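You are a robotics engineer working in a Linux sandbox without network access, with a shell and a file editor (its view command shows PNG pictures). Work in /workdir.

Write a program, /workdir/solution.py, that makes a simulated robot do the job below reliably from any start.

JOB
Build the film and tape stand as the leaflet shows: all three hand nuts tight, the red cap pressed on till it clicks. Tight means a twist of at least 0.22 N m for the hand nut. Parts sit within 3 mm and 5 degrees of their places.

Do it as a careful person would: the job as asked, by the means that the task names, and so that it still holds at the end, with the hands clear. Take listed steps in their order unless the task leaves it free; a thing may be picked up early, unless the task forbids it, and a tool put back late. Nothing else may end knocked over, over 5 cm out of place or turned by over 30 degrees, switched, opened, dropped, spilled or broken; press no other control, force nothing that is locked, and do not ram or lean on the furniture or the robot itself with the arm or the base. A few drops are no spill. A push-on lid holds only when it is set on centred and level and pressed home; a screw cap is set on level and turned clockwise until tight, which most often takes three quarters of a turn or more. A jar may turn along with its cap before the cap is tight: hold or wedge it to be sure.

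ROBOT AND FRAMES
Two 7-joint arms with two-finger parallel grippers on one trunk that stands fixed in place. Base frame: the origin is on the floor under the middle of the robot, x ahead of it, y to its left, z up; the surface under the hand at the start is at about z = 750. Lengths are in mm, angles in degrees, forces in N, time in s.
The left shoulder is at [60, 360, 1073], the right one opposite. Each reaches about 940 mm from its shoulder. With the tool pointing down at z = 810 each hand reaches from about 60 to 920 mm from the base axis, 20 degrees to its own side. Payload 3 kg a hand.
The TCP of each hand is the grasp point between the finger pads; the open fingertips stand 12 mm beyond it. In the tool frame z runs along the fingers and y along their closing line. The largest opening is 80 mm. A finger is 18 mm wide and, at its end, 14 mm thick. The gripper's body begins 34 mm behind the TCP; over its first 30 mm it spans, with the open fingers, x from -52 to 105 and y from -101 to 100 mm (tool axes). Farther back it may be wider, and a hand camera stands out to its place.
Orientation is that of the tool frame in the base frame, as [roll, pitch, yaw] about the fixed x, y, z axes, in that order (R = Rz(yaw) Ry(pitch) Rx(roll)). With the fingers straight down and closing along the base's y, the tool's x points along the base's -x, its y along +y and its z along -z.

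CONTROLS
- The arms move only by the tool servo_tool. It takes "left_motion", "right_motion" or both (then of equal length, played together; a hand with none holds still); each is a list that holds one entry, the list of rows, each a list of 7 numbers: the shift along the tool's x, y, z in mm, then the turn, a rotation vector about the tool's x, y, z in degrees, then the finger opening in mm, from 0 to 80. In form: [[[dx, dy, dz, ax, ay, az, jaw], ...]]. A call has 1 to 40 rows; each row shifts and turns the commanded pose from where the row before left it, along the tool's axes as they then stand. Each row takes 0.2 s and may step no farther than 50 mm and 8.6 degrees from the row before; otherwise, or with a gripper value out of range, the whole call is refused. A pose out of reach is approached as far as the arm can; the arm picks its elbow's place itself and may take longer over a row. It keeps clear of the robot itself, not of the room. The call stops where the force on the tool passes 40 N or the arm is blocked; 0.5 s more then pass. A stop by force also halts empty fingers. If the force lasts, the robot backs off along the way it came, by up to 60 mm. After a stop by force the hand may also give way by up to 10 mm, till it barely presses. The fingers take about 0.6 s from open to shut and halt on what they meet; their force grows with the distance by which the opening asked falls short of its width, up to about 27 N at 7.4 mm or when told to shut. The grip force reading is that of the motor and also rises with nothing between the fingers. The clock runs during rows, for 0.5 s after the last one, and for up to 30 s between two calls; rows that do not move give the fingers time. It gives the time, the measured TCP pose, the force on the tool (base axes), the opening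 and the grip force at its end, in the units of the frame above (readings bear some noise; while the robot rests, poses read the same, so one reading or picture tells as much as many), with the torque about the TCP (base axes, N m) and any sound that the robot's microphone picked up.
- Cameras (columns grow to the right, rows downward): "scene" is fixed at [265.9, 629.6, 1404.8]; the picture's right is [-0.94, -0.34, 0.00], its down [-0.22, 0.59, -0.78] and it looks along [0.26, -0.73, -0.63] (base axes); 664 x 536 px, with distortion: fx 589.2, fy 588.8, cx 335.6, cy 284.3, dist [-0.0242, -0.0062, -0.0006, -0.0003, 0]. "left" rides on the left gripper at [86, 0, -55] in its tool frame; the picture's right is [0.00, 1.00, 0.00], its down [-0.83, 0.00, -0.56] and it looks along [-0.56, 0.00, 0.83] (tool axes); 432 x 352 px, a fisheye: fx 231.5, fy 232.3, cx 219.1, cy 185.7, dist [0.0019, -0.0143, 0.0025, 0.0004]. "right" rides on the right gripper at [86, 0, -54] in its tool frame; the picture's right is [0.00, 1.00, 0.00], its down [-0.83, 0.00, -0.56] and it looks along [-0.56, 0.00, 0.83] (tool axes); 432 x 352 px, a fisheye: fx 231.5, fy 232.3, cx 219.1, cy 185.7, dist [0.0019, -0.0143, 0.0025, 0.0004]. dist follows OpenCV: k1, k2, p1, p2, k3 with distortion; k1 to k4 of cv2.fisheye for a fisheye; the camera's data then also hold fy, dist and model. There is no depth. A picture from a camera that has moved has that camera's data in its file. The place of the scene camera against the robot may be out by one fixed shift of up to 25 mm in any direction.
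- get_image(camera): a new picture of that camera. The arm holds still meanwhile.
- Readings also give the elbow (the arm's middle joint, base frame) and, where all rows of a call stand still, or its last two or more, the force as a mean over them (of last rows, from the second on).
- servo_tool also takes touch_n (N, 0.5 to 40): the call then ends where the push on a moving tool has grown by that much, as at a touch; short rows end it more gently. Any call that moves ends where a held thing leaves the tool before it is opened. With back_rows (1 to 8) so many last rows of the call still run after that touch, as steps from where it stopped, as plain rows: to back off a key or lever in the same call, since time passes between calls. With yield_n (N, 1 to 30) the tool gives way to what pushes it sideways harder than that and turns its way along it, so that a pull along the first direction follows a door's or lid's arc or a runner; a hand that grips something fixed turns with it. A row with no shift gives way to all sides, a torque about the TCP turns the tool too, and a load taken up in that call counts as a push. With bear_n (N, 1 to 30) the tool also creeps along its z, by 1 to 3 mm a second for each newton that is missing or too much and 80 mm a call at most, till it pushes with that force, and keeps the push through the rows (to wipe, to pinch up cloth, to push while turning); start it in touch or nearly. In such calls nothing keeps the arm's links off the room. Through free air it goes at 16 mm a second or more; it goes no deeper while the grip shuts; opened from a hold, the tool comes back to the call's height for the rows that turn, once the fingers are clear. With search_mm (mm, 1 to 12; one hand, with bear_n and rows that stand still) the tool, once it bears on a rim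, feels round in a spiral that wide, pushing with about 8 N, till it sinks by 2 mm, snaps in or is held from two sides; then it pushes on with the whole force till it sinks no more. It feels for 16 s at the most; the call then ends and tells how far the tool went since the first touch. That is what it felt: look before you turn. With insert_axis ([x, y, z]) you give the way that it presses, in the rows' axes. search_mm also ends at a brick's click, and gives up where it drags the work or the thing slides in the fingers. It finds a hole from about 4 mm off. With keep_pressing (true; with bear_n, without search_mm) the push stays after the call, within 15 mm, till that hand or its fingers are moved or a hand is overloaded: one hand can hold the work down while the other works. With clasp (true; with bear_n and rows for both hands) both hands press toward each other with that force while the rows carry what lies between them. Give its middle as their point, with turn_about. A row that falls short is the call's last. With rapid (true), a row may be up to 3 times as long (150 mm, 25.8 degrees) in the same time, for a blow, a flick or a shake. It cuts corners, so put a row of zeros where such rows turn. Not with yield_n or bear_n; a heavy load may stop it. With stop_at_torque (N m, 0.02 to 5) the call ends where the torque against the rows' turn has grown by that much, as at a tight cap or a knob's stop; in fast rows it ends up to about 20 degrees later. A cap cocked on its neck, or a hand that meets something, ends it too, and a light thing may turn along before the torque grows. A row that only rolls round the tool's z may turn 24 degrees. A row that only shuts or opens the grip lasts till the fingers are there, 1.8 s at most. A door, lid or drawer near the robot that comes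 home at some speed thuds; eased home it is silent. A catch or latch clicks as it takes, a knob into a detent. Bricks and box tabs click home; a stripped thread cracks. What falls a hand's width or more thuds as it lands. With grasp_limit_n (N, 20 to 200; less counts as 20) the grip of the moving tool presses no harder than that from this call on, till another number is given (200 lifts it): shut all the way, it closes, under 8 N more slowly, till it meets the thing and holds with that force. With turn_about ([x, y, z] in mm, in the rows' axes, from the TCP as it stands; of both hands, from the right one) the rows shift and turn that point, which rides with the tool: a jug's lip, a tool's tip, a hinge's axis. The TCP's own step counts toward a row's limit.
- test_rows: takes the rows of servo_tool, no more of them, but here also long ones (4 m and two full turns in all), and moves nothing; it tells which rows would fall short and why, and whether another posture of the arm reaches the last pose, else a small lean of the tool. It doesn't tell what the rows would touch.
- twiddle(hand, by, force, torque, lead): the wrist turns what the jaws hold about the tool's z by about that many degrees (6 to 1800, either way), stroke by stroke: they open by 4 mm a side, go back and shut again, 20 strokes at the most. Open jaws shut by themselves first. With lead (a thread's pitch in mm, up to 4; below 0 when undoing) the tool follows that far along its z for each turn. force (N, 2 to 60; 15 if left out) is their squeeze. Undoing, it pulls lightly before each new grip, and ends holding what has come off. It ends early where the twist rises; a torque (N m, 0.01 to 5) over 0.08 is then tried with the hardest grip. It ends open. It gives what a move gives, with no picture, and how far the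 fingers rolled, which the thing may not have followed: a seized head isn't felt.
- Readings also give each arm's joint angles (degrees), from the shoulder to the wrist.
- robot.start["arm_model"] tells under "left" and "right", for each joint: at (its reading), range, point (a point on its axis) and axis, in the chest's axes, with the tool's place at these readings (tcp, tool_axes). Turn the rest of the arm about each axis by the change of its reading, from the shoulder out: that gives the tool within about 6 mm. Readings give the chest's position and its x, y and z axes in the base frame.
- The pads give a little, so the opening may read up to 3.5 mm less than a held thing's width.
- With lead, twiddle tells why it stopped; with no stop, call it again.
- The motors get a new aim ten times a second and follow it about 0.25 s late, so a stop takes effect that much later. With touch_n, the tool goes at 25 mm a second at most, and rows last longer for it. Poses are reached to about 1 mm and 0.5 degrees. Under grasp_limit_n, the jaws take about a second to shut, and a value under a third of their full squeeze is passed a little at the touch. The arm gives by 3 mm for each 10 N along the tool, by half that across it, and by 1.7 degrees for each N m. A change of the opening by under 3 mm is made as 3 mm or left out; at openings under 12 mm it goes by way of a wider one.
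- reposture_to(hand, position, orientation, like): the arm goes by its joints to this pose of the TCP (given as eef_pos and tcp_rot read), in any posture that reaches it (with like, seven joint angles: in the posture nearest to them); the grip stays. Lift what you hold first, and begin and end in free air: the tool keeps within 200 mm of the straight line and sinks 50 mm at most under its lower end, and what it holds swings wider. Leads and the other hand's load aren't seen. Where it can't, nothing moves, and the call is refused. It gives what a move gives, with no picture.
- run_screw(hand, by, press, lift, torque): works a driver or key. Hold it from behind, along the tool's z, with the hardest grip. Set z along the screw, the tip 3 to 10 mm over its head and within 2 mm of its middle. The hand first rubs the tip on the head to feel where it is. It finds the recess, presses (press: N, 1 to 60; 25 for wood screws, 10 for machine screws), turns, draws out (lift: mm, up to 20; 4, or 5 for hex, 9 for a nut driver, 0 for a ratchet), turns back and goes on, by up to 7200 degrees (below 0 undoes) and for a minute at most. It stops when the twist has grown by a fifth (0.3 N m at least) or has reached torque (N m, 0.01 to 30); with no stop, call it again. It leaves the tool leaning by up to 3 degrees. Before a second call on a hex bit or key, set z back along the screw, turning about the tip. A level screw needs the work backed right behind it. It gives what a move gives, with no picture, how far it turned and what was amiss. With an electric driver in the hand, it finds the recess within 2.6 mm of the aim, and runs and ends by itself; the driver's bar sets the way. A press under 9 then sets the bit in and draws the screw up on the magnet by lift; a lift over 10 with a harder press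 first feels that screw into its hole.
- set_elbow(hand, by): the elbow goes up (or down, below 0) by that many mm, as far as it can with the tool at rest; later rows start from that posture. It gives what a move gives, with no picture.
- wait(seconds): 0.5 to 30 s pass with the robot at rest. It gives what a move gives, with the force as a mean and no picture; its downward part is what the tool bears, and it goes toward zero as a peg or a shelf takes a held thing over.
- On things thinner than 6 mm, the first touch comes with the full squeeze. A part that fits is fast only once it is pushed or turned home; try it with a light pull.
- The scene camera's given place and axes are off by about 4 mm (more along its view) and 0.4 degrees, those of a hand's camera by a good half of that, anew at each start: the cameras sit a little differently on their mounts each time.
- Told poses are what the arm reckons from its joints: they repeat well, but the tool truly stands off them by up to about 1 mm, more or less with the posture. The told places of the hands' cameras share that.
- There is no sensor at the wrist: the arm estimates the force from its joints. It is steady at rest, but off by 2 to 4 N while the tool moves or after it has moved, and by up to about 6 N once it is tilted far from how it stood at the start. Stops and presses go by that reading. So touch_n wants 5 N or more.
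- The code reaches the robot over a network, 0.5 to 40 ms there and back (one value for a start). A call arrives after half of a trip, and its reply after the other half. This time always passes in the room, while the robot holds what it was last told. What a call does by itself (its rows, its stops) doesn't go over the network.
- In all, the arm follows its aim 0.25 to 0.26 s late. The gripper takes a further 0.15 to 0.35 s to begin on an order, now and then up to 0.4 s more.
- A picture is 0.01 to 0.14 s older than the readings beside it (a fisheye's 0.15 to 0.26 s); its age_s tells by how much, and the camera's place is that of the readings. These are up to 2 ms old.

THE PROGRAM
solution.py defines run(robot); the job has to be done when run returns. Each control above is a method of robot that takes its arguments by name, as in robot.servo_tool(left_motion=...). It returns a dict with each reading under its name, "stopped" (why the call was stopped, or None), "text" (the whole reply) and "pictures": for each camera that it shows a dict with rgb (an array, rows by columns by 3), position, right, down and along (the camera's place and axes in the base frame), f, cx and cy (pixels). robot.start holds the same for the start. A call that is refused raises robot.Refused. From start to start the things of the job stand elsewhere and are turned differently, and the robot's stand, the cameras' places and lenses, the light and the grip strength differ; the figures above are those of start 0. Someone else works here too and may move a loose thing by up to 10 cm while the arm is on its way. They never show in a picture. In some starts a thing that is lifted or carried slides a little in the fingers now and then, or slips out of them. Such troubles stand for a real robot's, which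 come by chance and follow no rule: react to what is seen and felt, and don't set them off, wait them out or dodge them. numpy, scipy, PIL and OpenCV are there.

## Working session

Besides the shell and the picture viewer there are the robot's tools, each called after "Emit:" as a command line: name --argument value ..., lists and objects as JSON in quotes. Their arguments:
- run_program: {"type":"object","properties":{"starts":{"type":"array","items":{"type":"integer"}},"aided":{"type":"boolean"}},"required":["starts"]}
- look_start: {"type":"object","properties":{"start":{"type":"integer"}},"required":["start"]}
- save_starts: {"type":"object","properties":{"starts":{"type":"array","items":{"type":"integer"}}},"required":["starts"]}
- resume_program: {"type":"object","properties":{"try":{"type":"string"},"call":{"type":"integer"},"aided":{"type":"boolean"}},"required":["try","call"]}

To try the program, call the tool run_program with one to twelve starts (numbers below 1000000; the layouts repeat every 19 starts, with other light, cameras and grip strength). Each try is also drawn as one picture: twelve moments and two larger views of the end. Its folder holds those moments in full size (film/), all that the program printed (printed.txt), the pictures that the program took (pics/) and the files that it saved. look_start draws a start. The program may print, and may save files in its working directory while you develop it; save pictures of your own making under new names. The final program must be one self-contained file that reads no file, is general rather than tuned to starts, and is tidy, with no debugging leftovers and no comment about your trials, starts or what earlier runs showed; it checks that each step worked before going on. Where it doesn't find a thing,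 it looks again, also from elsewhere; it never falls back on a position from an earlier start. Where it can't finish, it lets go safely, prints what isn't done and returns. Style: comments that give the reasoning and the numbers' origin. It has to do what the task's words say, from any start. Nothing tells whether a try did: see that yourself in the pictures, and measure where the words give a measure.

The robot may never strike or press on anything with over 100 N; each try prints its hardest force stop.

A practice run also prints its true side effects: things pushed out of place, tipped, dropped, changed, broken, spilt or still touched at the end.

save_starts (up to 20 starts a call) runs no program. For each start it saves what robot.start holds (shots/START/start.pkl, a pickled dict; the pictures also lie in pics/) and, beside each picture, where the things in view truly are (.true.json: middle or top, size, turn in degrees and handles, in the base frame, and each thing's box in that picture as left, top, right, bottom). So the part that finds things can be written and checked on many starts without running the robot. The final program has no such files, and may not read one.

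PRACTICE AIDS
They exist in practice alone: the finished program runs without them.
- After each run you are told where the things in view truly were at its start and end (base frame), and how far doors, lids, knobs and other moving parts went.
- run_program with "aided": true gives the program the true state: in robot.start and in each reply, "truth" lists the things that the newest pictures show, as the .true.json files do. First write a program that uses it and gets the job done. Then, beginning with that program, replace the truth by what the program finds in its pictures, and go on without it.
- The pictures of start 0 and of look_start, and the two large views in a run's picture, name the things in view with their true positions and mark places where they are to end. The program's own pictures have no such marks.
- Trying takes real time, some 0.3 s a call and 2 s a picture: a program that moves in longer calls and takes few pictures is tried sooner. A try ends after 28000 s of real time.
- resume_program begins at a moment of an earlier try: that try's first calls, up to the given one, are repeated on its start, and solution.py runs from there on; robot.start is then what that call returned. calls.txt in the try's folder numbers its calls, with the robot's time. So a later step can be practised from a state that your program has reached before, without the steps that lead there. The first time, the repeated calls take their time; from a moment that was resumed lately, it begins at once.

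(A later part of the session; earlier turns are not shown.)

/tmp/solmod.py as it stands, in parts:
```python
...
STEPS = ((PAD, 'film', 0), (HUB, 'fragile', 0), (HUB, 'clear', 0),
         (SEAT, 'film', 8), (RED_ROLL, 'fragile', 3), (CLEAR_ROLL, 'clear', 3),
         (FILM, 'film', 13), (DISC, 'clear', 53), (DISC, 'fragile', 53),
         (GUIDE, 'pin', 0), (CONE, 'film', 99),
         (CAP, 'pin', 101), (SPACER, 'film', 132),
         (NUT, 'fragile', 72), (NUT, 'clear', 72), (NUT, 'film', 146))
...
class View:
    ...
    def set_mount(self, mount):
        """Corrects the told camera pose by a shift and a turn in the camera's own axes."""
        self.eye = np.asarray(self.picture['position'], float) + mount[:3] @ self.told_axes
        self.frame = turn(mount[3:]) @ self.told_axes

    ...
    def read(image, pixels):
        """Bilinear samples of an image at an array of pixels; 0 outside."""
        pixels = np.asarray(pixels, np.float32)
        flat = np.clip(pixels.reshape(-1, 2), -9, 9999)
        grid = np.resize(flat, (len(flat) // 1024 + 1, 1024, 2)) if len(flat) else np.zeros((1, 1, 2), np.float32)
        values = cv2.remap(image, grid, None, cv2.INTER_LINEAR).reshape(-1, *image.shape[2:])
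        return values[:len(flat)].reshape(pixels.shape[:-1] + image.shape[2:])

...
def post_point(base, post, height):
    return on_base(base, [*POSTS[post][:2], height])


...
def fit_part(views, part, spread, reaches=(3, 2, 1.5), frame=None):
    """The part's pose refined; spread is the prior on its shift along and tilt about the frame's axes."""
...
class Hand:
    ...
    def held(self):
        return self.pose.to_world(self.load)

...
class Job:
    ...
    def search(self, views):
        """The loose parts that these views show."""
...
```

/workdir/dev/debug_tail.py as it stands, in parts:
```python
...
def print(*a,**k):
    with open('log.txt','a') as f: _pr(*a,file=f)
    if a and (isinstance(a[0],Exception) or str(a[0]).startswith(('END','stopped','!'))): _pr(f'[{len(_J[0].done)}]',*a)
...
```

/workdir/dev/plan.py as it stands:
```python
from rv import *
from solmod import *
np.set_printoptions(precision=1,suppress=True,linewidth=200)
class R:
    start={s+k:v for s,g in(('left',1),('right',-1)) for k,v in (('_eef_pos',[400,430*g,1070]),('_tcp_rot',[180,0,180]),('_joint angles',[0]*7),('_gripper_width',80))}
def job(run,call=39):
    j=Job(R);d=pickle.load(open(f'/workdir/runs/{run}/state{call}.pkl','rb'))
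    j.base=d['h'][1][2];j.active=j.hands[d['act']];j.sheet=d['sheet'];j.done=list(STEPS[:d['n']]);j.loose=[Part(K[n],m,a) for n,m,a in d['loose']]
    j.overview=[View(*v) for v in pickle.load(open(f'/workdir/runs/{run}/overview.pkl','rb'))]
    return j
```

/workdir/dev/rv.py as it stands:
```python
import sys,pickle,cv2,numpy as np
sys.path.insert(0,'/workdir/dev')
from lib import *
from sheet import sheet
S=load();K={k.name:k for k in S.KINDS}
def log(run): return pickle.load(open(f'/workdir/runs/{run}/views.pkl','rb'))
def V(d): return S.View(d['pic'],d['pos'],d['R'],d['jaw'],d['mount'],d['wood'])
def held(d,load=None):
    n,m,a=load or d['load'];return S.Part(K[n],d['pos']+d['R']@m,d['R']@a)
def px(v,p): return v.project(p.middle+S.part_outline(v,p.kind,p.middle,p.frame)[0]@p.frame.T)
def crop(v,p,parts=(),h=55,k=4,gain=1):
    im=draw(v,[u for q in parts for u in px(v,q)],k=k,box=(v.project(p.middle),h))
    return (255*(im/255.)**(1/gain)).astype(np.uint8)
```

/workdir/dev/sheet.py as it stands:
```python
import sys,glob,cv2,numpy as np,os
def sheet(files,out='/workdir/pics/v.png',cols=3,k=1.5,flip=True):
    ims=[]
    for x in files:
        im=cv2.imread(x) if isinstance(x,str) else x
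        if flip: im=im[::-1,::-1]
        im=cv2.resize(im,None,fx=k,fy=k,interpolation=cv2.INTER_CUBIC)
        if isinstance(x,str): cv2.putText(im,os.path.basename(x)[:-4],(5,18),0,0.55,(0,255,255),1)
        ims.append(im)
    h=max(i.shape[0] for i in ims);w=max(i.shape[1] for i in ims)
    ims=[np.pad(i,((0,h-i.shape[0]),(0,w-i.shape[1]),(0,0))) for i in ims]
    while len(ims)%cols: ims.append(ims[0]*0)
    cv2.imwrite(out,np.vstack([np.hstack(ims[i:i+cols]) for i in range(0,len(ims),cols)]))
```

```bash
cd /workdir && cat > /tmp/v.py <<'E'
from rv import *
ims=[]
for run,idx in (('031_start65',(59,60,62)),('031_start66',(24,25,26)),('031_start61',(24,25,26))):
    L=log(run)
    for i in idx:
        im=L[i]['pic']['rgb'][...,::-1].copy();cv2.putText(im,f'{run[-2:]} v{i}',(5,18),0,0.6,(0,255,255),2);ims.append(im)
sheet(ims,cols=3,k=1,flip=False)
E
dev/py /tmp/v.py
```

```text
(no output)
```

View /workdir/pics/v.png

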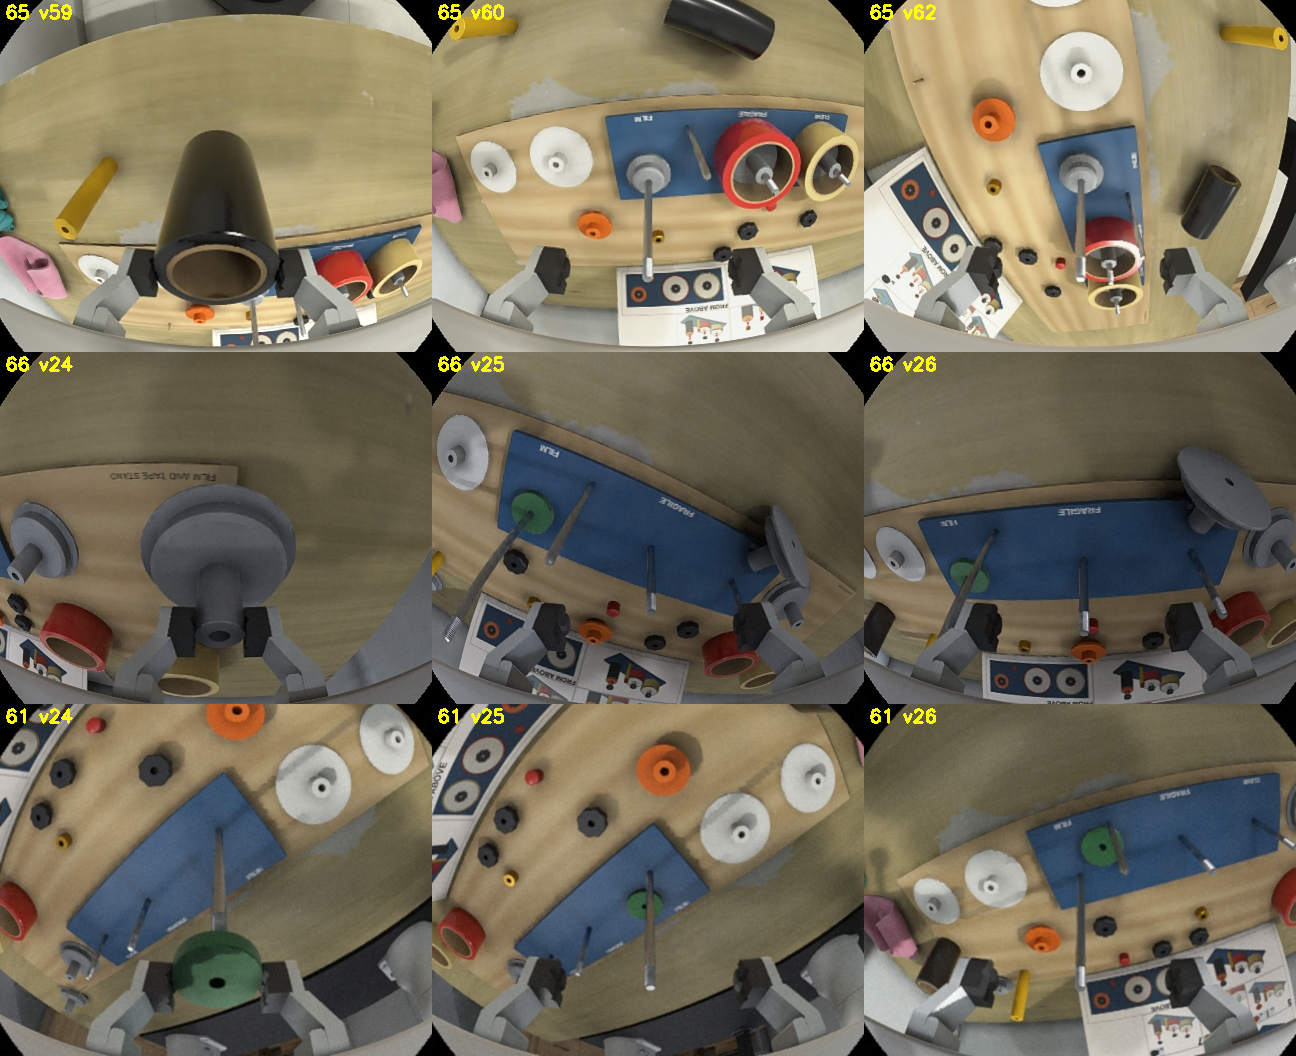

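```bash
cd /workdir && cat > solution.py <<'E'
import numpy as np
def run(robot):
    s=robot.start
    for k in ('left_eef_pos','left_tcp_rot','left_joint angles','left_elbow','right_eef_pos','right_joint angles','right_elbow'): print(k,s[k])
    print(s['text'][:600])
    r=robot.test_rows(left_motion=[[[-40,-30,0,0,0,0,40]]*3]);print(r['text'][:900])
    r=robot.test_rows(left_motion=[[[0,0,40,0,0,0,40]]*3]);print(r['text'][:900])
    r=robot.servo_tool(left_motion=[[[-40,-30,0,0,0,0,40]]*3]);print(r['text'][:900])
E
```

```text
(no output)
```

Emit:
resume_program --try "031_start60" --call 250 --aided true

```text
start 60: the program ran to its end; ended at 444 s after 3 calls; force stops 0; side effects: none; picture: runs/032_start60/film.png
truly, at the start (base frame, mm): tape hub middle [573.0, 150.0, 782.0], turned -90.0 degrees; clear tape roll middle [806.0, 303.0, 779.0], turned -5.0 degrees; cover disc middle [563.0, -335.0, 765.0], turned -90.0 degrees; tape hub middle [535.0, 324.0, 782.0], turned -49.0 degrees; red tape roll middle [713.0, 162.0, 780.0], turned 159.0 degrees; cover disc middle [563.0, -459.0, 765.0], turned -90.0 degrees; brake pad middle [872.0, -444.0, 754.0], turned -107.0 degrees; film seat middle [686.0, -429.0, 766.0], turned 170.0 degrees; black film roll middle [706.0, -517.0, 806.0], turned 15.0 degrees; film cone middle [684.0, -303.0, 772.0], turned -173.0 degrees; brass spacer middle [692.0, -154.0, 763.0], turned -29.0 degrees; film guide middle [763.0, -390.0, 806.0], turned -90.0 degrees; pin cap middle [756.0, 0.0, 764.0], turned -162.0 degrees; hand nut middle [686.0, -18.0, 764.0], turned 45.0 degrees; hand nut middle [674.0, 45.0, 764.0], turned 179.0 degrees; hand nut middle [724.0, -101.0, 764.0], turned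 28.0 degrees
truly, at the end (base frame, mm): tape hub middle [573.0, 24.0, 792.0], turned -85.0 degrees; clear tape roll middle [574.0, 24.0, 793.0], turned -27.0 degrees; cover disc middle [573.0, -87.0, 828.0], turned 169.0 degrees; tape hub middle [573.0, -87.0, 792.0], turned -22.0 degrees; red tape roll middle [573.0, -87.0, 793.0], turned -173.0 degrees; cover disc middle [572.0, 25.0, 828.0], turned -105.0 degrees; brake pad middle [588.0, -218.0, 770.0], turned -117.0 degrees; film seat middle [587.0, -218.0, 784.0], turned -146.0 degrees; black film roll middle [587.0, -218.0, 829.0], turned 11.0 degrees; film cone middle [587.0, -218.0, 881.0], turned -165.0 degrees; brass spacer middle [692.0, -154.0, 763.0], turned -29.0 degrees; film guide middle [533.0, -168.0, 816.0], turned -95.0 degrees; pin cap middle [756.0, 0.0, 764.0], turned -162.0 degrees; hand nut middle [686.0, -18.0, 764.0], turned 45.0 degrees; hand nut middle [674.0, 45.0, 764.0], turned 179.0 degrees; hand nut middle [724.0, -101.0, 764.0], turned 28.0 degrees
left_eef_pos [632.7, 120.4, 1072.3]
left_tcp_rot [-179.9, -0.1, -172.5]
left_joint angles [39.8, 13.2, -18.7, 101.9, 4.7, 65.6, 27.0]
left_elbow [191.1, 286.0, 1363.0]
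right_eef_pos [762.6, -8.4, 1051.5]
right_joint angles [23.8, 58.9, 9.2, 30.0, -8.3, 90.7, 31.6]
right_elbow [341.0, -222.1, 1166.0]
time_s: 443.7
left_eef_pos: [632.7, 120.4, 1072.3]
left_tcp_rot: [-179.9, -0.1, -172.5]
left_force: [1.5, -1.3, 0.7]
left_wrist_torque: [0.03, 0.2, -0.02]
left_gripper_width: 39.8
left_gripper_force: 0.0
left_joint angles: [39.8, 13.2, -18.7, 101.9, 4.7, 65.6, 27.0]
left_elbow: [191.1, 286.0, 1363.0]
left hand out of reach, approached as far as the arm can: row 9 (row 9: the arm would meet the other arm; short by 38.0 mm and 1.0 degrees)
right_eef_pos: [762.6, -8.4, 1051.5]
right_tcp_rot: [180.0, 0.8, 176.7]
right_force: [-1.1, -1.4, -0.4]
right_wrist_torque: [0.18, -0.21, 0.22]
right_gripper_
left hand would fall short: row 1, 2, 3 (row 1: the arm would meet the other arm; short by 48.0 mm and 0.0 degrees; no clear posture reaches the last pose from here)
every row is in reach
time_s: 444.4
left_eef_pos: [635.2, 119.7, 1071.9]
left_tcp_rot: [-179.9, 0.0, -172.5]
left_force: [0.5, -1.0, -0.1]
left_wrist_torque: [-0.05, 0.19, -0.11]
left_gripper_width: 39.8
left_gripper_force: 0.1
left_joint angles: [39.6, 13.7, -18.7, 101.3, 4.9, 65.7, 26.9]
left_elbow: [193.1, 284.2, 1361.0]
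left hand out of reach, approached as far as the arm can: row 1 (row 1: the arm would meet the other arm; short by 48.0 mm and 0.0 degrees)
right_eef_pos: [762.6, -8.4, 1051.6]
right_tcp_rot: [180.0, 0.8, 176.7]
right_force: [-0.7, -0.8, 0.9]
right_wrist_torque: [0.12, -0.2, 0.16]
right_gripper_width: 39.6
right_gripper_force: 0.1
right_joint angles: [23.8, 58.9, 9.2, 30.1, -8.3, 90.6, 31.6]
right_elbow: [340.8, -222.0, 1167.0]
left joints allow a turn about the tool's z of: [120.0, -90.0]
chest position: [0.0, 0.0, 1073.1]
chest axes: [[1.0, 0.0, 0.0], [0.0, 1.0, 0.0], [0.0, 0.0, 1.0]]
```

```bash
cd /workdir && for s in 57 58 59 60 62 63 64 65 66 75; do echo == $s $(grep BEGIN runs/031_start$s/log.txt | cut -c1-150); W=110 dev/lg 031_start$s 0 1 | grep -B8 -E "thud" | tail -9 | grep -vE "grip v|thud|jaw"; done
```

```text
== 57 BEGIN [ 523.8 -139.1 765.9 -0.3] [array([-0.3, 1.4, 3. , 0.1, 0. , 0. ]), array([ 1.8, -0.5, -3.9, 0.1, -0.3, -0.1])] [ 757.6 -140.7 0.2
  load v24 foot=[ 0.   0.3 12.9] ax=[-0.2 -0. ] r=0.67
  base v24 [ 523.9 -137.8  765.9   -0.3] 
    r t=105 c65 touch [ 537.  -263.1  938. ] y45 F[ 1.4 -0.3 -0.5] w36.6 g18.5  T
    r t=108 c67 touch [ 541.5 -268.6  937.7] y45 F[ 1.8 -0.1  0.4] w36.6 g18.0  T
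    r t=112 c69 touch [ 538.7 -266.1  937.3] y45 F[ 2.  -0.6 -0.6] w36.6 g18.4  T
    r t=116 c70 search [ 537.2 -267.6  937.8] y45 F[ 2.5 -0.4 -0.7] w36.3 g19.9  TWO
    r t=120 c72 touch [ 539.  -266.   937.4] y45 F[ 1.8 -1.3 -0.9] w36.3 g20.5  T
    r t=124 c73 search [ 538.1 -267.   937. ] y45 F[ 1.5 -0.7 -0.8] w36.3 g20.1  TWO
== 58 BEGIN [573.1 -39.9 765.9 -0.3] [array([ 1.1, -1. , 2.8, -0. , -0.2, 0.1]), array([-0.5, 0.2, -0.6, 0.1, -0. , -0.1])] [807.5 -41.2 -0.1 27.7] 1
== 59 BEGIN [623.7 10.6 765.9 0.1] [array([ 0.6, 0.2, -3.4, 0.2, -0.1, 0. ]), array([ 2. , 0.8, -0.9, 0.2, -0.1, -0. ])] [857.5 10.6 0.1 27.4] 1
== 60 BEGIN [573.8 -89.1 766.3 -0.2] [array([-1.5, -0.8, -1. , 0. , -0.1, -0.1]), array([-0.3, -0.3, 4.2, 0.1, -0.2, -0.1])] [808.3 -90.3 0.2 27.7] 1
  load v23 foot=[-0.8  2.2 13.1] ax=[-0.2 -0.1] r=0.63
  load v24 foot=[-0.8  2.3 13.2] ax=[-0.3 -0. ] r=0.70
  base v24 [573.7 -88.5 766.1  -0.2] 
    r t=104 c66 touch [ 587.8 -214.8  938.9] y6 F[-1.3 -0.7 -0.4] w37.2 g17.4  T
    r t=107 c68 touch [ 588.4 -222.3  938.8] y6 F[-2.6 -1.6  0. ] w37.2 g17.4  T
    r t=110 c70 touch [ 587.2 -219.   938.8] y6 F[ 0.  -0.6  2.6] w37.2 g17.2  T
    r t=116 c71 search [ 587.3 -217.7  938.4] y6 F[-0.6 -2.8 -0.4] w36.8 g18.7  TWO
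    r t=120 c73 touch [ 588.2 -218.9  936.5] y7 F[-0.2 -4.  -0.6] w36.8 g19.2  T
== 62 BEGIN [ 522.9 -141.4 765.9 0.2] [array([-0.4, 1.2, -0.6, 0.3, -0.1, 0. ]), array([ 2.3, -0.2, -1.9, -0. , -0.3, -0. ])] [ 756.1 -140.5 0.
== 63 BEGIN [524. 60.3 766. -0. ] [array([ 0. , -0.7, -5.9, 0. , -0.1, -0. ]), array([ 2.2, -0.1, -1.6, 0.1, -0.1, -0. ])] [757.6 60. 0.1 27.5] 1
== 64 BEGIN [620.7 11. 765.9 0.1] [array([ 0.6, 1.5, 0. , 0.3, -0.1, 0. ]), array([-0.2, 0. , -1. , 0.1, 0. , -0.1])] [855.9 11.3 0.2 27.9] 1
== 65 BEGIN [624.4 -40.5 766. -0.2] [array([ 1.2, -0.3, -7.5, 0.2, -0.2, 0.1]), array([ 1.4, -0.9, -2.5, 0. , -0.1, 0. ])] [855.7 -41.3 0.1 28.8] 1
== 66 BEGIN [522.2 -90.4 766.3 -0. ] [array([ 0. , -1. , 1.3, 0.1, -0.1, 0. ]), array([-1.2, 2. , 4.5, 0.3, 0. , -0.2])] [758.6 -89.1 0.3 28.2] 1
  load v21 foot=[ 0.3  2.1 13.6] ax=[ 0. -0.] r=0.72
  base v21 [521.7 -89.6 766.   -0. ] 
    r t=86 c52 touch [ 535.7 -215.8  939.1] y61 F[-0.6  0.9 -2. ] w37.4 g18.9  T
    r t=90 c54 touch [ 541.1 -220.4  939.2] y61 F[-1.7  0.4 -2.2] w37.4 g19.2  T
    r t=93 c56 touch [ 538.7 -218.2  939. ] y61 F[-0.6 -1.5 -1. ] w37.2 g19.4  T
    r t=99 c57 search [ 536.4 -218.6  938.7] y61 F[ 0.5 -0.7 -1.6] w37.2 g19.1  TWO
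    r t=102 c59 touch [ 538.6 -218.4  939. ] y61 F[ 0.  -0.1 -1.3] w37.2 g19.1  T
    r t=108 c60 search [ 537.1 -218.5  938.1] y61 F[-0.5  0.  -1.2] w37.2 g19.0  TWO
== 75 BEGIN [521.7 -41.1 766. 0. ] [array([ 0. , 0.9, 1.4, 0.2, 0. , -0.1]), array([ 1.4, 1.8, 0.6, 0.2, -0.2, -0.1])] [756.5 -40.2 0.1 27.8] 1
```

```bash
cd /workdir && for s in 58 59 62 63 64 65 75; do echo == $s; W=100 dev/lg 031_start$s 0 1 | tac | sed -n '1,/load v/p' | tac | grep -vE "grip v|jaw|RISE"; done; cat > /tmp/err.py <<'E'
import re,glob,numpy as np
# aim (first touch) vs. threaded position for rigid parts
for f in sorted(glob.glob('/workdir/runs/031_*/log.txt')):
    out=[]
    for blk in open(f).read().split('STEP ')[1:]:
        n=int(blk.split()[0]);m=re.findall(r'(touch|search|jaw|twiddle t=\S+ \S+) \[([^\]]*)\]',blk.split('base v',1)[-1].split('RISE')[0]) if 'base v' in blk else []
        if n and len(m)>1 and m[1][0]=='search':
            a,b=[np.array(x[1].split(),float) for x in (m[0],[k for k in m if k[0]=='search'][-1])];out.append(f'{n}:{np.hypot(*(b-a)[:2]):.1f}')
    print(f[-10:-8],' '.join(out))
E
python3 /tmp/err.py
```

```text
== 58
  load v21 foot=[-0.3  1.4 13.2] ax=[0.  0.2] r=0.73
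  base v21 [573.  -40.1 765.9  -0.3] 
    r t=84 c52 touch [ 585.5 -167.4  938.3] y54 F[-3.   0.5  0.4] w36.4 g17.3  T
    r t=88 c54 touch [ 590.8 -171.   938.2] y54 F[-0.7  0.5  2.1] w36.4 g17.3  T
    r t=91 c56 touch [ 588.7 -169.6  938.1] y54 F[-2.8 -2.3  0.2] w36.4 g16.8  T
    r t=108 c57 search [ 585.4 -169.1  938.1] y53 F[-1.4 -3.5  7.9] w36.4 g17.4  
    r t=111 c59 touch [ 587.3 -168.2  937.6] y55 F[-1.1 -1.7  1.4] w36.4 g16.8  T
  base v22 [573.3 -39.2 765.9  -0.2] 
== 59
  load v25 foot=[-0.3 -1.2 12.9] ax=[-0.3  0.4] r=0.83
  base v25 [623.2  10.8 766.   -0.1] 
    r t=113 c67 touch [ 638.1 -121.3  938.8] y173 F[-0.3  0.   1.5] w37.7 g18.3  T
    r t=116 c69 touch [ 638.9 -115.2  938.8] y173 F[ 0.1 -0.7  0.9] w37.8 g19.2  T
    r t=120 c71 touch [ 638.2 -118.1  934.5] y173 F[-0.5 -0.7  1.2] w37.7 g18.4  T
  base v26 [623.3  10.7 765.9   0. ] 
== 62
  load v21 foot=[-0.1 -1.4 13.4] ax=[-0.   0.1] r=0.75
  base v21 [ 522.8 -141.8  766.     0.2] 
    r t=82 c52 touch [ 534.1 -266.9  938. ] y55 F[-0.2 -0.6  2.1] w38.4 g17.2  T
    r t=86 c54 touch [ 539.9 -271.2  938.1] y55 F[ 1.3 -1.2  1.3] w38.4 g17.0  T
    r t=89 c56 touch [ 537.  -268.8  937.6] y55 F[ 0.1 -0.7  1.9] w38.3 g17.3  T
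    r t=94 c57 search [ 536.4 -269.1  919.1] y55 F[ 1.3 -0.8  1.9] w38.4 g16.5  TWO
  base v22 [ 522.4 -141.   766.     0.2] 
== 63
  load v21 foot=[-0.4 -1.1 14.6] ax=[-0.2  0.1] r=0.73
  base v21 [523.5  59.8 766.1   0.2] 
    r t=86 c52 touch [537.4 -63.5 939.1] y12 F[-0.7 -0.9  0.9] w38.4 g16.6  T
    r t=90 c54 touch [539.3 -70.8 939.1] y12 F[1.5 0.3 1.7] w38.4 g16.9  T
    r t=94 c56 touch [538.4 -67.5 938.5] y13 F[ 1.5 -0.1 -0.3] w38.4 g16.9  T
  base v22 [523.9  59.9 766.    0.2] 
== 64
  load v28 foot=[-0.2  1.5 13.1] ax=[0.1 0. ] r=0.65
  base v28 [620.2  11.7 765.9   0.1] 
    r t=141 c86 touch [ 634.6 -112.7  938.1] y25 F[-0.7 -1.2  0.6] w38.2 g18.1  T
    r t=144 c88 touch [ 636.4 -119.2  938. ] y25 F[0.  0.2 0.7] w38.2 g18.7  T
    r t=148 c90 touch [ 635.6 -115.6  938.1] y25 F[-0.2  0.7 -0.3] w38.2 g18.5  T
    r t=160 c91 search [ 635.7 -117.5  919. ] y25 F[-0.2  0.4  0.1] w38.2 g18.1  TWO
  base v29 [620.2  11.4 765.8   0.2] 
== 65
  load v32 foot=[-0.7  0.9 13.5] ax=[-0.1  0.1] r=0.84
  base v32 [624.8 -40.9 765.9  -0.4] 
    r t=170 c101 touch [ 640.7 -172.2  938.1] y190 F[ 0.   1.5 -0.4] w37.0 g17.8  T
    r t=174 c103 touch [ 638.8 -165.1  938.2] y190 F[-0.5 -0.4 -1.1] w37.0 g18.5  T
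    r t=177 c105 touch [ 639.6 -167.9  937.6] y190 F[-3.  -0.6 -0.6] w36.7 g18.4  T
    r t=184 c106 search [ 640.1 -167.6  936.5] y189 F[-1.7  0.5 -1.1] w36.0 g19.8  TWO
  base v33 [624.9 -40.8 765.8  -0.3] 
== 75
  load v29 foot=[-0.4  0.6 12.8] ax=[-0.5  0. ] r=0.64
  base v29 [521.9 -40.3 766.1  -0.3] 
    r t=130 c83 touch [ 532.8 -168.9  938.7] y98 F[0.6 0.4 1. ] w37.1 g19.6  T
    r t=134 c85 touch [ 541.  -168.4  938.8] y98 F[-0.1  1.2  0.4] w37.1 g19.5  T
    r t=137 c87 touch [ 537.1 -169.1  938.1] y98 F[-0.4  0.8  1.1] w36.8 g20.0  T
  base v30 [521.8 -40.7 766.   -0.3] 
57 2:1.1 7:2.0 8:1.1 11:1.1 12:0.4 14:2.7
58 1:0.3 3:1.1 7:1.9 8:1.7 9:0.3 10:1.3 11:2.9 12:2.8 14:1.2
59 2:0.3 3:1.2 7:1.4 8:1.3 12:2.9
60 2:0.8 3:1.4 8:1.2 10:1.2
61 
62 2:1.3 3:1.1 7:1.4 12:1.3
63 2:1.0 3:2.0 7:1.2 8:0.8 10:0.7 12:1.3
64 1:1.9 3:0.9 7:1.3 8:1.1 10:1.2 12:2.1 13:2.2 14:0.8
65 1:0.6 2:1.7 3:2.4
66 
67 2:1.1 3:1.8 7:2.3 8:0.8 12:0.9 13:2.1 15:1.7
75 2:1.3 3:1.3 7:0.9 8:1.4 10:1.1 12:1.4 15:0.4
```

```bash
cd /workdir && cat > /tmp/cal2.py <<'E'
from plan import *
import re
def yoff(L,side,mount):
    ys=[]
    for d in L:
        if d['side']==side and d['load'] and d['load'][0] in('film cone','tape hub','cover disc','brass spacer','film seat') and d['jaw']>10:
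            v=V(d);v.set_mount(mount);p=held(d);f=fit_part([v],p,(.3,3,3,.2,.2),(5,3,2,1.5),frame=d['R']@np.diag([1,-1,-1]))
            ys.append(((f.middle-d['pos'])@d['R'])[1])
    return np.array(ys)
for run in sys.argv[1:]:
    L=log(run)
    for side in('left','right'):
        S_=[d for d in L if d['side']==side];m=S_[-1]['mount']
        y=yoff(L,side,m)
        if len(y): print(run,side,np.round(m,2).tolist(),len(y),y.mean().round(2),y.std().round(2))
E
dev/py /tmp/cal2.py 031_start{57,58,59,60,62,63,64,67,75}
```

```text
031_start57 left [-0.35, 1.43, 2.99, 0.13, 0.03, 0.01] 5 -0.41 0.2
031_start57 right [1.75, -0.55, -3.88, 0.09, -0.31, -0.07] 13 1.31 0.33
031_start58 left [1.07, -1.02, 2.76, -0.01, -0.16, 0.07] 11 0.13 0.58
031_start58 right [-0.49, 0.19, -0.62, 0.12, -0.01, -0.1] 14 1.36 0.4
031_start59 left [0.64, 0.17, -3.36, 0.19, -0.13, 0.01] 5 -0.18 0.26
031_start59 right [2.01, 0.82, -0.89, 0.21, -0.14, -0.01] 14 0.53 0.52
031_start60 left [-1.48, -0.76, -1.02, 0.04, -0.08, -0.08] 5 0.4 0.13
031_start60 right [-0.34, -0.3, 4.19, 0.12, -0.22, -0.09] 12 2.05 0.28
031_start62 left [-0.38, 1.2, -0.56, 0.25, -0.06, 0.02] 5 1.37 0.24
031_start62 right [2.32, -0.16, -1.86, -0.03, -0.28, -0.01] 14 -1.41 0.2
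031_start63 left [0.01, -0.73, -5.89, 0.02, -0.11, -0.02] 9 0.6 0.28
031_start63 right [2.24, -0.08, -1.6, 0.13, -0.12, -0.03] 13 -0.21 0.72
031_start64 left [0.57, 1.48, 0.03, 0.31, -0.12, 0.04] 5 -0.89 0.14
031_start64 right [-0.18, 0.04, -1.0, 0.06, 0.03, -0.08] 15 0.71 0.46
031_start67 left [-0.52, 1.68, 3.04, 0.32, -0.12, 0.0] 8 0.52 0.27
031_start67 right [1.35, 1.2, -7.47, 0.2, -0.2, -0.05] 11 -0.5 0.34
031_start75 left [0.04, 0.94, 1.41, 0.18, 0.04, -0.12] 10 -0.5 0.32
031_start75 right [1.41, 1.82, 0.56, 0.16, -0.24, -0.09] 14 -0.6 0.36
```

```bash
cd /workdir && cat > /tmp/err.py <<'E'
import re,glob,numpy as np
A=[]
for f in sorted(glob.glob('/workdir/runs/031_*/log.txt')):
    out=[]
    for blk in open(f).read().split('STEP ')[1:]:
        n=int(blk.split()[0]);t=blk.split('base v',1)[-1].split('RISE')[0]
        m=re.findall(r'([lr]) t=\S+ \S+ (touch|search|jaw) \[([^\]]*)\] y(\S+)',t) if 'base v' in blk else []
        if n and len(m)>1 and m[1][1]=='search':
            a,b=[np.array(x[2].split(),float) for x in (m[0],[k for k in m if k[1]=='search'][-1])];y=np.radians(float(m[0][3]));d=b-a
            e=(-d[0]*np.cos(y)-d[1]*np.sin(y),-d[0]*np.sin(y)+d[1]*np.cos(y));A.append(e)
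            out.append(f'{m[0][0]}{n}:({e[0]:.1f},{e[1]:.1f})')
    print(f[-10:-8],' '.join(out))
print(np.mean(A,0),np.std(A,0))
E
python3 /tmp/err.py
```

```text
57 l2:(0.4,-1.0) r7:(2.0,-0.1) r8:(0.8,-0.8) r11:(-0.6,0.9) r12:(-0.3,-0.2) r14:(1.9,1.9)
58 l1:(-0.3,0.1) r3:(1.1,0.2) r7:(1.8,0.5) r8:(1.7,-0.3) r9:(0.3,-0.2) r10:(-0.5,1.2) r11:(-2.9,0.4) l12:(-2.8,-0.0) l14:(-0.2,-1.2)
59 l2:(-0.2,0.2) r3:(-0.1,1.2) r7:(0.2,1.4) r8:(-1.3,-0.2) r12:(-1.6,-2.4)
60 l2:(0.8,-0.2) r3:(1.1,-0.9) r8:(1.0,0.8) r10:(0.9,-0.8)
61 
62 l2:(0.6,1.2) r3:(0.1,1.1) r7:(0.4,1.3) r12:(-0.1,-1.3)
63 l2:(0.9,-0.3) r3:(-1.3,1.6) r7:(1.2,-0.1) r8:(-0.0,-0.8) r10:(0.4,-0.6) l12:(-1.3,0.4)
64 l1:(1.8,0.7) r3:(0.9,-0.3) r7:(1.3,-0.2) r8:(1.1,-0.2) r10:(-0.8,-0.9) r12:(-2.0,-0.7) l13:(2.1,-0.7) l14:(0.6,0.4)
65 l1:(0.3,-0.5) l2:(0.8,-1.5) r3:(2.3,-0.4)
66 
67 l2:(-0.8,-0.8) r3:(1.6,-0.7) r7:(1.7,-1.5) r8:(-0.1,-0.8) l12:(-0.9,-0.3) l13:(-1.6,-1.3) l15:(-1.5,0.6)
75 l2:(-0.0,1.3) r3:(1.3,-0.1) r7:(-0.8,0.5) r8:(1.3,0.5) r10:(-0.7,0.8) l12:(0.2,-1.4) r15:(0.2,0.4)
[ 0.20878262 -0.07553801] [1.19045579 0.88908267]
```

```bash
cd /workdir && cat > solution.py <<'E'
import numpy as np
def run(robot):
    s=robot.start
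    print(s['right_eef_pos'],s['right_tcp_rot'])
    r=robot.get_image(camera='right');r=robot.get_image(camera='scene')
    for t in r['truth']:
        if 'pad' in t['name'] or 'base' in t['name'] or 'stand' in t['name']: print({k:v for k,v in t.items() if k!='box'})
    r=robot.get_image(camera='right')
    for t in r['truth']:
        if 'pad' in t['name'] or 'base' in t['name'] or 'stand' in t['name']: print({k:v for k,v in t.items() if k!='box'})
E
sed -n 58,72p runs/031_start61/calls.txt
```

```text
58 95.3 s servo_tool
59 96.8 s servo_tool
60 96.8 s get_image
61 100.1 s servo_tool
62 100.1 s get_image
63 101.3 s servo_tool
64 102.4 s servo_tool
65 104.6 s servo_tool
66 105.7 s servo_tool
67 107.5 s servo_tool
68 108.6 s servo_tool
69 110.8 s servo_tool
70 119.2 s servo_tool
71 120.5 s servo_tool
72 121.4 s servo_tool
```

Emit:
resume_program --try "031_start61" --call 69 --aided true

```text
start 61: the program ran to its end; ended at 111 s after 3 calls; force stops 0; side effects: stand pad is still touched; picture: runs/033_start61/film.png
truly, at the start (base frame, mm): tape hub middle [523.0, 200.0, 782.0], turned -90.0 degrees; clear tape roll middle [721.0, 335.0, 780.0], turned -21.0 degrees; cover disc middle [513.0, -285.0, 765.0], turned -90.0 degrees; tape hub middle [454.0, 400.0, 781.0], turned 78.0 degrees; red tape roll middle [685.0, 194.0, 780.0], turned -171.0 degrees; cover disc middle [513.0, -409.0, 765.0], turned -90.0 degrees; brake pad middle [653.0, -339.0, 760.0], turned 17.0 degrees; film seat middle [737.0, -412.0, 766.0], turned -9.0 degrees; black film roll middle [612.0, -463.0, 806.0], turned 62.0 degrees; film cone middle [623.0, -258.0, 772.0], turned -90.0 degrees; brass spacer middle [661.0, -11.0, 763.0], turned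 -103.0 degrees; film guide middle [713.0, -340.0, 806.0], turned -90.0 degrees; pin cap middle [718.0, -150.0, 764.0], turned -40.0 degrees; hand nut middle [709.0, -16.0, 764.0], turned 133.0 degrees; hand nut middle [714.0, -83.0, 764.0], turned 127.0 degrees; hand nut middle [630.0, -162.0, 764.0], turned -107.0 degrees
truly, at the end (base frame, mm): tape hub middle [523.0, 200.0, 782.0], turned -90.0 degrees; clear tape roll middle [721.0, 335.0, 780.0], turned -21.0 degrees; cover disc middle [513.0, -285.0, 765.0], turned -90.0 degrees; tape hub middle [454.0, 400.0, 781.0], turned 78.0 degrees; red tape roll middle [685.0, 194.0, 780.0], turned -171.0 degrees; cover disc middle [513.0, -409.0, 765.0], turned -90.0 degrees; brake pad middle [536.0, -165.0, 930.0], turned 25.0 degrees; film seat middle [737.0, -412.0, 766.0], turned -9.0 degrees; black film roll middle [612.0, -463.0, 806.0], turned 62.0 degrees; film cone middle [623.0, -258.0, 772.0], turned -90.0 degrees; brass spacer middle [661.0, -11.0, 763.0], turned -103.0 degrees; film guide middle [713.0, -340.0, 806.0], turned -90.0 degrees; pin cap middle [718.0, -150.0, 764.0], turned -40.0 degrees; hand nut middle [709.0, -16.0, 764.0], turned 133.0 degrees; hand nut middle [714.0, -83.0, 764.0], turned 127.0 degrees; hand nut middle [630.0, -162.0, 764.0], turned -107.0 degrees
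[535.6, -163.9, 939.2] [179.9, -0.1, -39.0]
{'name': 'brake pad', 'centre': [536.0, -165.0, 930.0], 'size': [48.0, 48.0, 8.0], 'yaw': 25.0, 'tilt': 0, 'foot_top_z': [926.0, 934.0]}
{'name': 'brake pad', 'centre': [536.0, -165.0, 930.0], 'size': [48.0, 48.0, 8.0], 'yaw': 25.0, 'tilt': 0, 'foot_top_z': [926.0, 934.0]}
```

```bash
cd /workdir && cat > /tmp/err.py <<'E'
from rv import *
import re,glob
A=[]
for f in sorted(glob.glob('/workdir/runs/031_*/log.txt')+glob.glob('/workdir/runs/025_*49/log.txt')):
    txt=open(f).read();hist=[np.array(re.search(r'BEGIN \[([^\]]*)\]',txt)[1].split(),float)]*2
    for blk in txt.split('STEP ')[1:]:
        n=int(blk.split()[0]);bs=[np.array(b.split(),float) for b in re.findall(r'base v\d+ \[([^\]]*)\]',blk)]
        if not bs: continue
        t=blk.split('base v',1)[-1].split('RISE')[0]
        m=re.findall(r'([lr]) t=\S+ \S+ (touch|search|jaw) \[([^\]]*)\] y(\S+)',t)
        if n and len(m)>1 and m[1][1]=='search':
            a,b=[np.array(x[2].split(),float) for x in (m[0],[k for k in m if k[1]=='search'][-1])];y=np.radians(float(m[0][3]))
            X=np.array([[-np.cos(y),-np.sin(y),0],[-np.sin(y),np.cos(y),0]]);P=lambda b:S.post_point(b,S.STEPS[n][1],0)
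            ld=np.array(re.findall(r'load v\d+ foot=\[([^\]]*)\]',blk.split('base v')[0])[-1].split(),float)
            A.append([*X@(b-a),*X@(np.mean([P(h) for h in hist[-4:]],0)-P(bs[0])),ld[0],ld[1],ld[2]-S.STEPS[n][0].grip,*X@(P(hist[-1])-P(bs[0]))])
        hist+=bs
A=np.array(A);print(len(A),A.std(0).round(2))
for k in (0,1):
    M=np.c_[A[:,2+k],A[:,4+k],A[:,6],np.ones(len(A))];c=np.linalg.lstsq(M,A[:,k],rcond=None)[0];print('xy'[k],c.round(2),(A[:,k]-M@c).std().round(2))
    M=np.c_[A[:,7+k]];c=np.linalg.lstsq(M,A[:,k],rcond=None)[0];print('xy'[k],c.round(2),(A[:,k]-M@c).std().round(2))
E
dev/py /tmp/err.py
```

```text
67 [1.16 0.88 1.12 0.88 0.76 0.86 0.79 1.18 0.92]
x [0.22 0.43 0.14 0.29] 1.09
x [0.15] 1.15
y [ 0.11 -0.06  0.24  0.11] 0.85
y [0.16] 0.87
```

```bash
cd /workdir && for s in 58 62; do echo == $s; grep -n -iE "passe|40 N|blocked|overload" runs/031_start$s/log.txt | cut -c1-330; done; W=130 dev/lg 031_start58 11 16 | grep -v -E "load|base"; W=130 dev/lg 031_start62 11 16 | grep -v -E "load|base"
```

```text
== 58
== 62
STEP 11 pin cap pin t=462 c247 cpu=28 resume@246
  grip v73 right pin cap m=[ 756.9 -138.4  760.9] ax=[-0.  0.] r=1.26 tcp=[ 756.9 -138.4  768.4] yaw=20 lean=[ 0. -0.] spare=65
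    r t=470 c251 touch [ 756.8 -138.5  768. ] y20 F[-1.8 -1.7  0.7] w39.5 g0.0  
    r t=471 c252 jaw [ 756.8 -138.5  768.1] y20 F[-1.7 -1.6  0.8] w17.1 g26.5  
    r t=479 c258 touch [ 532.5 -118.5  889.2] y-3 F[-1.8 -0.7  0.5] w17.1 g26.3  T
    r t=484 c260 search [ 535.4 -118.3  879.7] y-3 F[-2.2 -2.8  0.8] w17.1 g26.2  TWO
    r t=485 c261 jaw [ 535.4 -118.2  879.7] y-3 F[-1.8 -2.5 -0.3] w33.2 g0.0  
    r t=487 c263 jaw [ 535.1 -118.6  919.8] y-3 F[0.5 0.4 1.9] w0.0 g19.3  
    r t=490 c265 touch [ 533.7 -118.1  896.6] y-3 F[-1.9 -1.3  0.7] w0.0 g20.0  T
    r t=492 c266 bear [ 533.9 -117.9  896.2] y-3 F[-5.8 -3.2 13.1] w0.0 g18.7  
    r t=494 c267 bear [ 533.7 -118.   895.2] y-3 F[-6.7 -4.4 21.2] w0.0 g19.1  snap
RISE -0.6
STEP 12 brass spacer film t=498 c270 cpu=30 resume@269
  grip v79 left brass spacer m=[675.2  56.1 762.9] ax=[-0. -0.] r=1.24 tcp=[675.2  56.1 771.8] yaw=-188 lean=[ 3.  19.8] spare=41
    l t=519 c277 touch [673.9  56.  771.7] y-188 F[-1.  -0.2 -1.4] w42.0 g0.0  
    l t=520 c278 jaw [673.8  55.9 771.7] y-188 F[-1.  -0.3 -1.4] w19.2 g25.6  
    l t=531 c284 touch [377.3 -37.8 766. ] y-203 F[ 0.4 -1.  -0.1] w19.2 g26.0  T
    l t=532 c285 jaw [377.3 -37.8 766. ] y-203 F[ 0.4 -0.9  0. ] w40.9 g0.1  
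SETDOWN brass spacer m=[378.3 -38.7 757.1] ax=[-0.1 -0. ] r=0.00
  grip v82 left brass spacer m=[378.1 -38.6 756.4] ax=[-0.  0.] r=0.00 tcp=[378.1 -38.6 762.9] yaw=-203 lean=[ 0. -0.] spare=282
    l t=539 c290 touch [377.3 -38.1 762.4] y-203 F[ 0.2 -1.1 -2.2] w40.9 g0.0  after the stop); the commanded pose is now the meas
    l t=540 c291 jaw [377.2 -38.1 762.3] y-203 F[ 0.1 -1.2 -2.1] w19.2 g25.8  
    l t=548 c297 touch [ 589.2 -168.3  935. ] y-207 F[ 0.4 -1.6 -0.9] w18.2 g26.3  T
    l t=556 c299 search [ 586.1 -167.9  917.7] y-207 F[-0.5 -1.2  0.8] w18.2 g26.2  TWO
    l t=557 c300 touch [ 586.2 -168.   917.7] y-207 F[-0.1 -1.6  0.6] w18.2 g25.8  T
    l t=562 c302 search [ 586.7 -167.   910.1] y-207 F[ 0.4 -1.3  0.4] w18.2 g25.9  TWO
    l t=563 c303 jaw [ 586.7 -167.   910. ] y-207 F[-0.3 -0.4  0. ] w35.0 g0.0  
RISE 1.2
STEP 13 hand nut fragile t=566 c306 cpu=39 resume@305
  grip v88 left hand nut m=[734.1  75.  764.6] ax=[-0.  0.] r=1.31 tcp=[734.1  75.  773.6] yaw=-37 lean=[ 0. -0.] spare=66
    l t=580 c310 touch [733.8  74.6 774.5] y-37 F[ 0.3 -0.5  0.4] w53.9 g0.0  
    l t=581 c311 jaw [733.9  74.6 774.6] y-37 F[ 0.1 -0.8  0.6] w30.8 g25.9  
    l t=588 c317 touch [573.7 -38.4 864.1] y-73 F[-1.3  0.3  5.2] w30.8 g25.5  
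    twiddle t=654 c318 [573.3 -37.  863.1] 1080.0 7 [-0.02, 0.03, -0.26] None 
    twiddle t=719 c319 [573.  -37.3 860.9] 900.0 6 [0.16, 0.27, -0.25] None 
    twiddle t=754 c320 [572.9 -36.6 860.5] 184.0 4 [-0.06, 0.03, -0.19] the twist at the wrist rose to the torque asked for 
    l t=755 c321 jaw [572.9 -36.6 860.5] y-90 F[-0.9  0.  -1.3] w47.9 g0.0  
RISE 0.3
STEP 14 hand nut clear t=758 c324 cpu=43 resume@323
  grip v93 left hand nut m=[693.7 -45.8 765.3] ax=[0. 0.] r=1.31 tcp=[693.7 -45.8 774.3] yaw=-142 lean=[ 0. -0.] spare=45
    l t=770 c330 touch [694.  -46.6 774.4] y-142 F[-0.4 -0.7 -0.2] w53.9 g0.0  
    l t=772 c331 jaw [694.1 -46.6 774.4] y-142 F[-0.4 -0.7 -0.3] w33.2 g26.2  
    l t=779 c337 touch [574.4  74.1 869.1] y-139 F[-1.2 -0.2 -0.2] w33.2 g26.0  T
    l t=783 c339 search [573.5  74.9 863.9] y-139 F[-0.7 -1.1 -0.7] w33.2 g25.8  TWO
    twiddle t=848 c340 [572.9  75.1 862.3] 1010.0 7 [0.05, 0.23, -0.2] None 
    twiddle t=913 c341 [572.8  75.2 859.9] 900.0 6 [0.22, 0.31, -0.25] None 
    twiddle t=951 c342 [572.1  74.3 859.8] 273.0 4 [0.05, 0.09, -0.15] the twist at the wrist rose to the torque asked for 
    l t=952 c343 jaw [572.1  74.3 859.8] y-135 F[ 0.3 -0.4 -1.7] w51.4 g0.1  
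RISE -0.1
STEP 15 hand nut film t=955 c346 cpu=47 resume@345
  grip v98 left hand nut m=[ 687.8 -102.5  765. ] ax=[-0.  0.] r=1.29 tcp=[ 687.8 -102.5  774. ] yaw=-188 lean=[ 0. -0.] spare=18
    l t=963 c350 touch [ 687.5 -102.3  773.7] y-188 F[-1.  -1.6 -0.3] w53.9 g0.1  
    l t=965 c351 jaw [ 687.7 -102.4  774.3] y-188 F[-0.2 -1.6  0.6] w32.9 g26.7  
    l t=972 c357 touch [ 587.9 -167.7  937.8] y-186 F[-0.2  0.1  0.8] w32.9 g25.7  T
    twiddle t=1036 c358 [ 587.2 -167.6  936.1] 970.0 6 [0.04, -0.04, 0.04] None 
    twiddle t=1101 c359 [ 587.2 -167.7  933.5] 900.0 6 [-0.06, 0.19, 0.01] None 
    twiddle t=1138 c360 [ 586.9 -167.9  932.5] 326.0 4 [-0.12, 0.18, 0.04] the twist at the wrist rose to the torque asked for 
    l t=1139 c361 jaw [ 586.9 -167.9  932.5] y-177 F[ 0.3 -0.5 -1.3] w48.3 g0.2  
RISE -0.4
END t 1149.5 calls 365 pics 102 cpu 49
STEP 11 pin cap pin t=460 c255 cpu=27 resume@254
  grip v77 right pin cap m=[ 709.4 -170.8  762.6] ax=[-0.  0.] r=1.22 tcp=[ 709.4 -170.8  770.1] yaw=-3 lean=[ 0. -0.] spare=120
    r t=468 c259 touch [ 709.2 -170.5  769.4] y-3 F[-1.2 -1.2  0.4] w38.8 g0.2  
    r t=470 c260 jaw [ 709.2 -170.6  769.5] y-3 F[-1.3 -1.3  0.1] w17.3 g24.3  
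    r t=478 c266 touch [ 483.6 -218.3  881.3] y-11 F[ 0.6 -1.2  0.5] w17.3 g23.8  T
    r t=479 c267 jaw [ 483.6 -218.3  881.3] y-11 F[ 0.7 -1.1  0.8] w33.4 g0.0  
    r t=481 c269 jaw [ 483.1 -218.2  921.2] y-11 F[ 2.4 -1.2 -0.9] w0.0 g17.5  
    r t=484 c271 touch [ 483.3 -219.2  897. ] y-11 F[ 0.1 -2.2  1.6] w0.0 g16.8  T
    r t=486 c272 bear [ 483.3 -219.   896.7] y-11 F[-4.  -3.7 13.6] w0.0 g18.1  
    r t=487 c273 bear [ 483.4 -219.2  896.5] y-11 F[-5.4 -2.6 20.1] w0.0 g17.7  
    r t=489 c274 bear [ 483.1 -219.   895.5] y-11 F[-7.4 -4.3 25.7] w0.0 g16.7  snap
RISE -0.4
STEP 12 brass spacer film t=492 c277 cpu=29 resume@276
  grip v81 right brass spacer m=[ 703.  -307.3  762.5] ax=[-0. -0.] r=1.19 tcp=[ 703.  -307.3  769. ] yaw=-25 lean=[ 0. -0.] spare
    r t=499 c281 touch [ 702.3 -307.4  768.4] y-25 F[ 1.  -1.4  1.1] w41.8 g0.0  
    r t=500 c282 jaw [ 702.2 -307.4  768.2] y-25 F[ 1.2 -1.4  1.2] w18.2 g23.8  
    r t=509 c288 touch [ 537.8 -267.4  918.7] y-29 F[ 1.  -0.7  0.8] w18.2 g24.1  T
    r t=514 c290 search [ 537.3 -268.6  910.2] y-30 F[ 0.6 -0.8  1.7] w18.2 g23.5  TWO
    r t=515 c291 jaw [ 537.3 -268.6  910.2] y-30 F[ 0.2 -1.4  1.1] w35.2 g0.1  
RISE -1.2
STEP 13 hand nut fragile t=519 c294 cpu=31 resume@293
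  grip v86 right hand nut m=[ 690.5 -247.6  763.8] ax=[-0. -0.] r=1.30 tcp=[ 690.5 -247.6  772.8] yaw=-20 lean=[ 0. -0.] spare=156
    r t=528 c298 touch [ 690.9 -248.1  772.8] y-20 F[-0.9 -1.2  1.9] w54.0 g0.0  
    r t=529 c299 jaw [ 690.9 -248.   772.8] y-20 F[-0.6 -1.   1.9] w32.2 g24.4  
    r t=538 c305 touch [ 523.7 -136.8  862.5] y38 F[ 0.1 -0.9  2.4] w31.7 g24.1  T
    twiddle t=605 c306 [ 523.4 -137.5  860.2] 1050.0 7 [-0.02, 0.02, 0.25] None 
    twiddle t=669 c307 [ 523.5 -136.8  857.8] 900.0 6 [0.02, 0.07, 0.06] None 
    twiddle t=706 c308 [ 523.5 -137.4  857. ] 222.0 4 [0.08, -0.35, 0.23] the twist at the wrist rose to the torque asked for 
    r t=707 c309 jaw [ 523.5 -137.4  857. ] y60 F[-0.4 -0.5  0.3] w48.1 g0.0  
RISE -0.5
STEP 14 hand nut clear t=710 c312 cpu=34 resume@311
  grip v90 left hand nut m=[680.7   8.2 763.6] ax=[-0. -0.] r=1.28 tcp=[680.7   8.2 772.6] yaw=-22 lean=[ 0. -0.] spare=84
    l t=723 c317 touch [678.9   8.4 771.7] y-22 F[-1.5 -1.   0.2] w53.8 g0.1  
    l t=724 c318 jaw [679.    8.5 771.7] y-22 F[-1.4 -1.   0.3] w31.4 g24.3  
    l t=732 c324 touch [520.8 -24.9 861. ] y-22 F[ 0.6 -0.5  1.4] w31.1 g23.2  T
    twiddle t=799 c325 [522.1 -24.1 857. ] 1140.0 7 [-0.09, -0.05, -0.07] None 
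    twiddle t=863 c326 [521.6 -25.1 853.1] 900.0 6 [0.06, 0.12, -0.06] None 
    twiddle t=889 c327 [522.8 -25.5 852.7] 125.0 3 [0.08, 0.2, -0.13] the twist at the wrist rose to the torque asked for 
    l t=890 c328 jaw [522.8 -25.5 852.8] y-175 F[ 0.4 -0.8  0.6] w48.2 g0.1  
RISE -0.7
STEP 15 hand nut film t=893 c331 cpu=36 resume@330
  grip v94 right hand nut m=[709.5 -65.9 763.5] ax=[0. 0.] r=1.27 tcp=[709.5 -65.9 772.5] yaw=-5 lean=[ 0. -0.] spare=84
    r t=910 c337 touch [709.8 -66.6 773.9] y-5 F[ 0.2 -1.   0.4] w54.0 g0.0  
    r t=912 c338 jaw [709.8 -66.1 773.9] y-5 F[ 0.2 -1.3  0. ] w33.1 g23.9  
    r t=921 c345 touch [ 537.8 -268.1  937.2] y-9 F[ 0.4 -1.5  1.9] w33.1 g24.2  T
    twiddle t=985 c346 [ 536.9 -268.5  933.9] 980.0 6 [0.11, -0.14, 0.25] None 
    twiddle t=1048 c347 [ 537.3 -268.1  930.9] 890.0 6 [-0.01, -0.09, 0.32] None 
    twiddle t=1086 c348 [ 536.8 -268.1  929.1] 326.0 4 [0.15, -0.21, 0.23] the twist at the wrist rose to the torque asked for 
    r t=1087 c349 jaw [ 536.8 -268.1  929.1] y-1 F[-0.9 -2.3  0.2] w51.1 g0.0  
RISE -1.1
END t 1093.3 calls 353 pics 98 cpu 38
```

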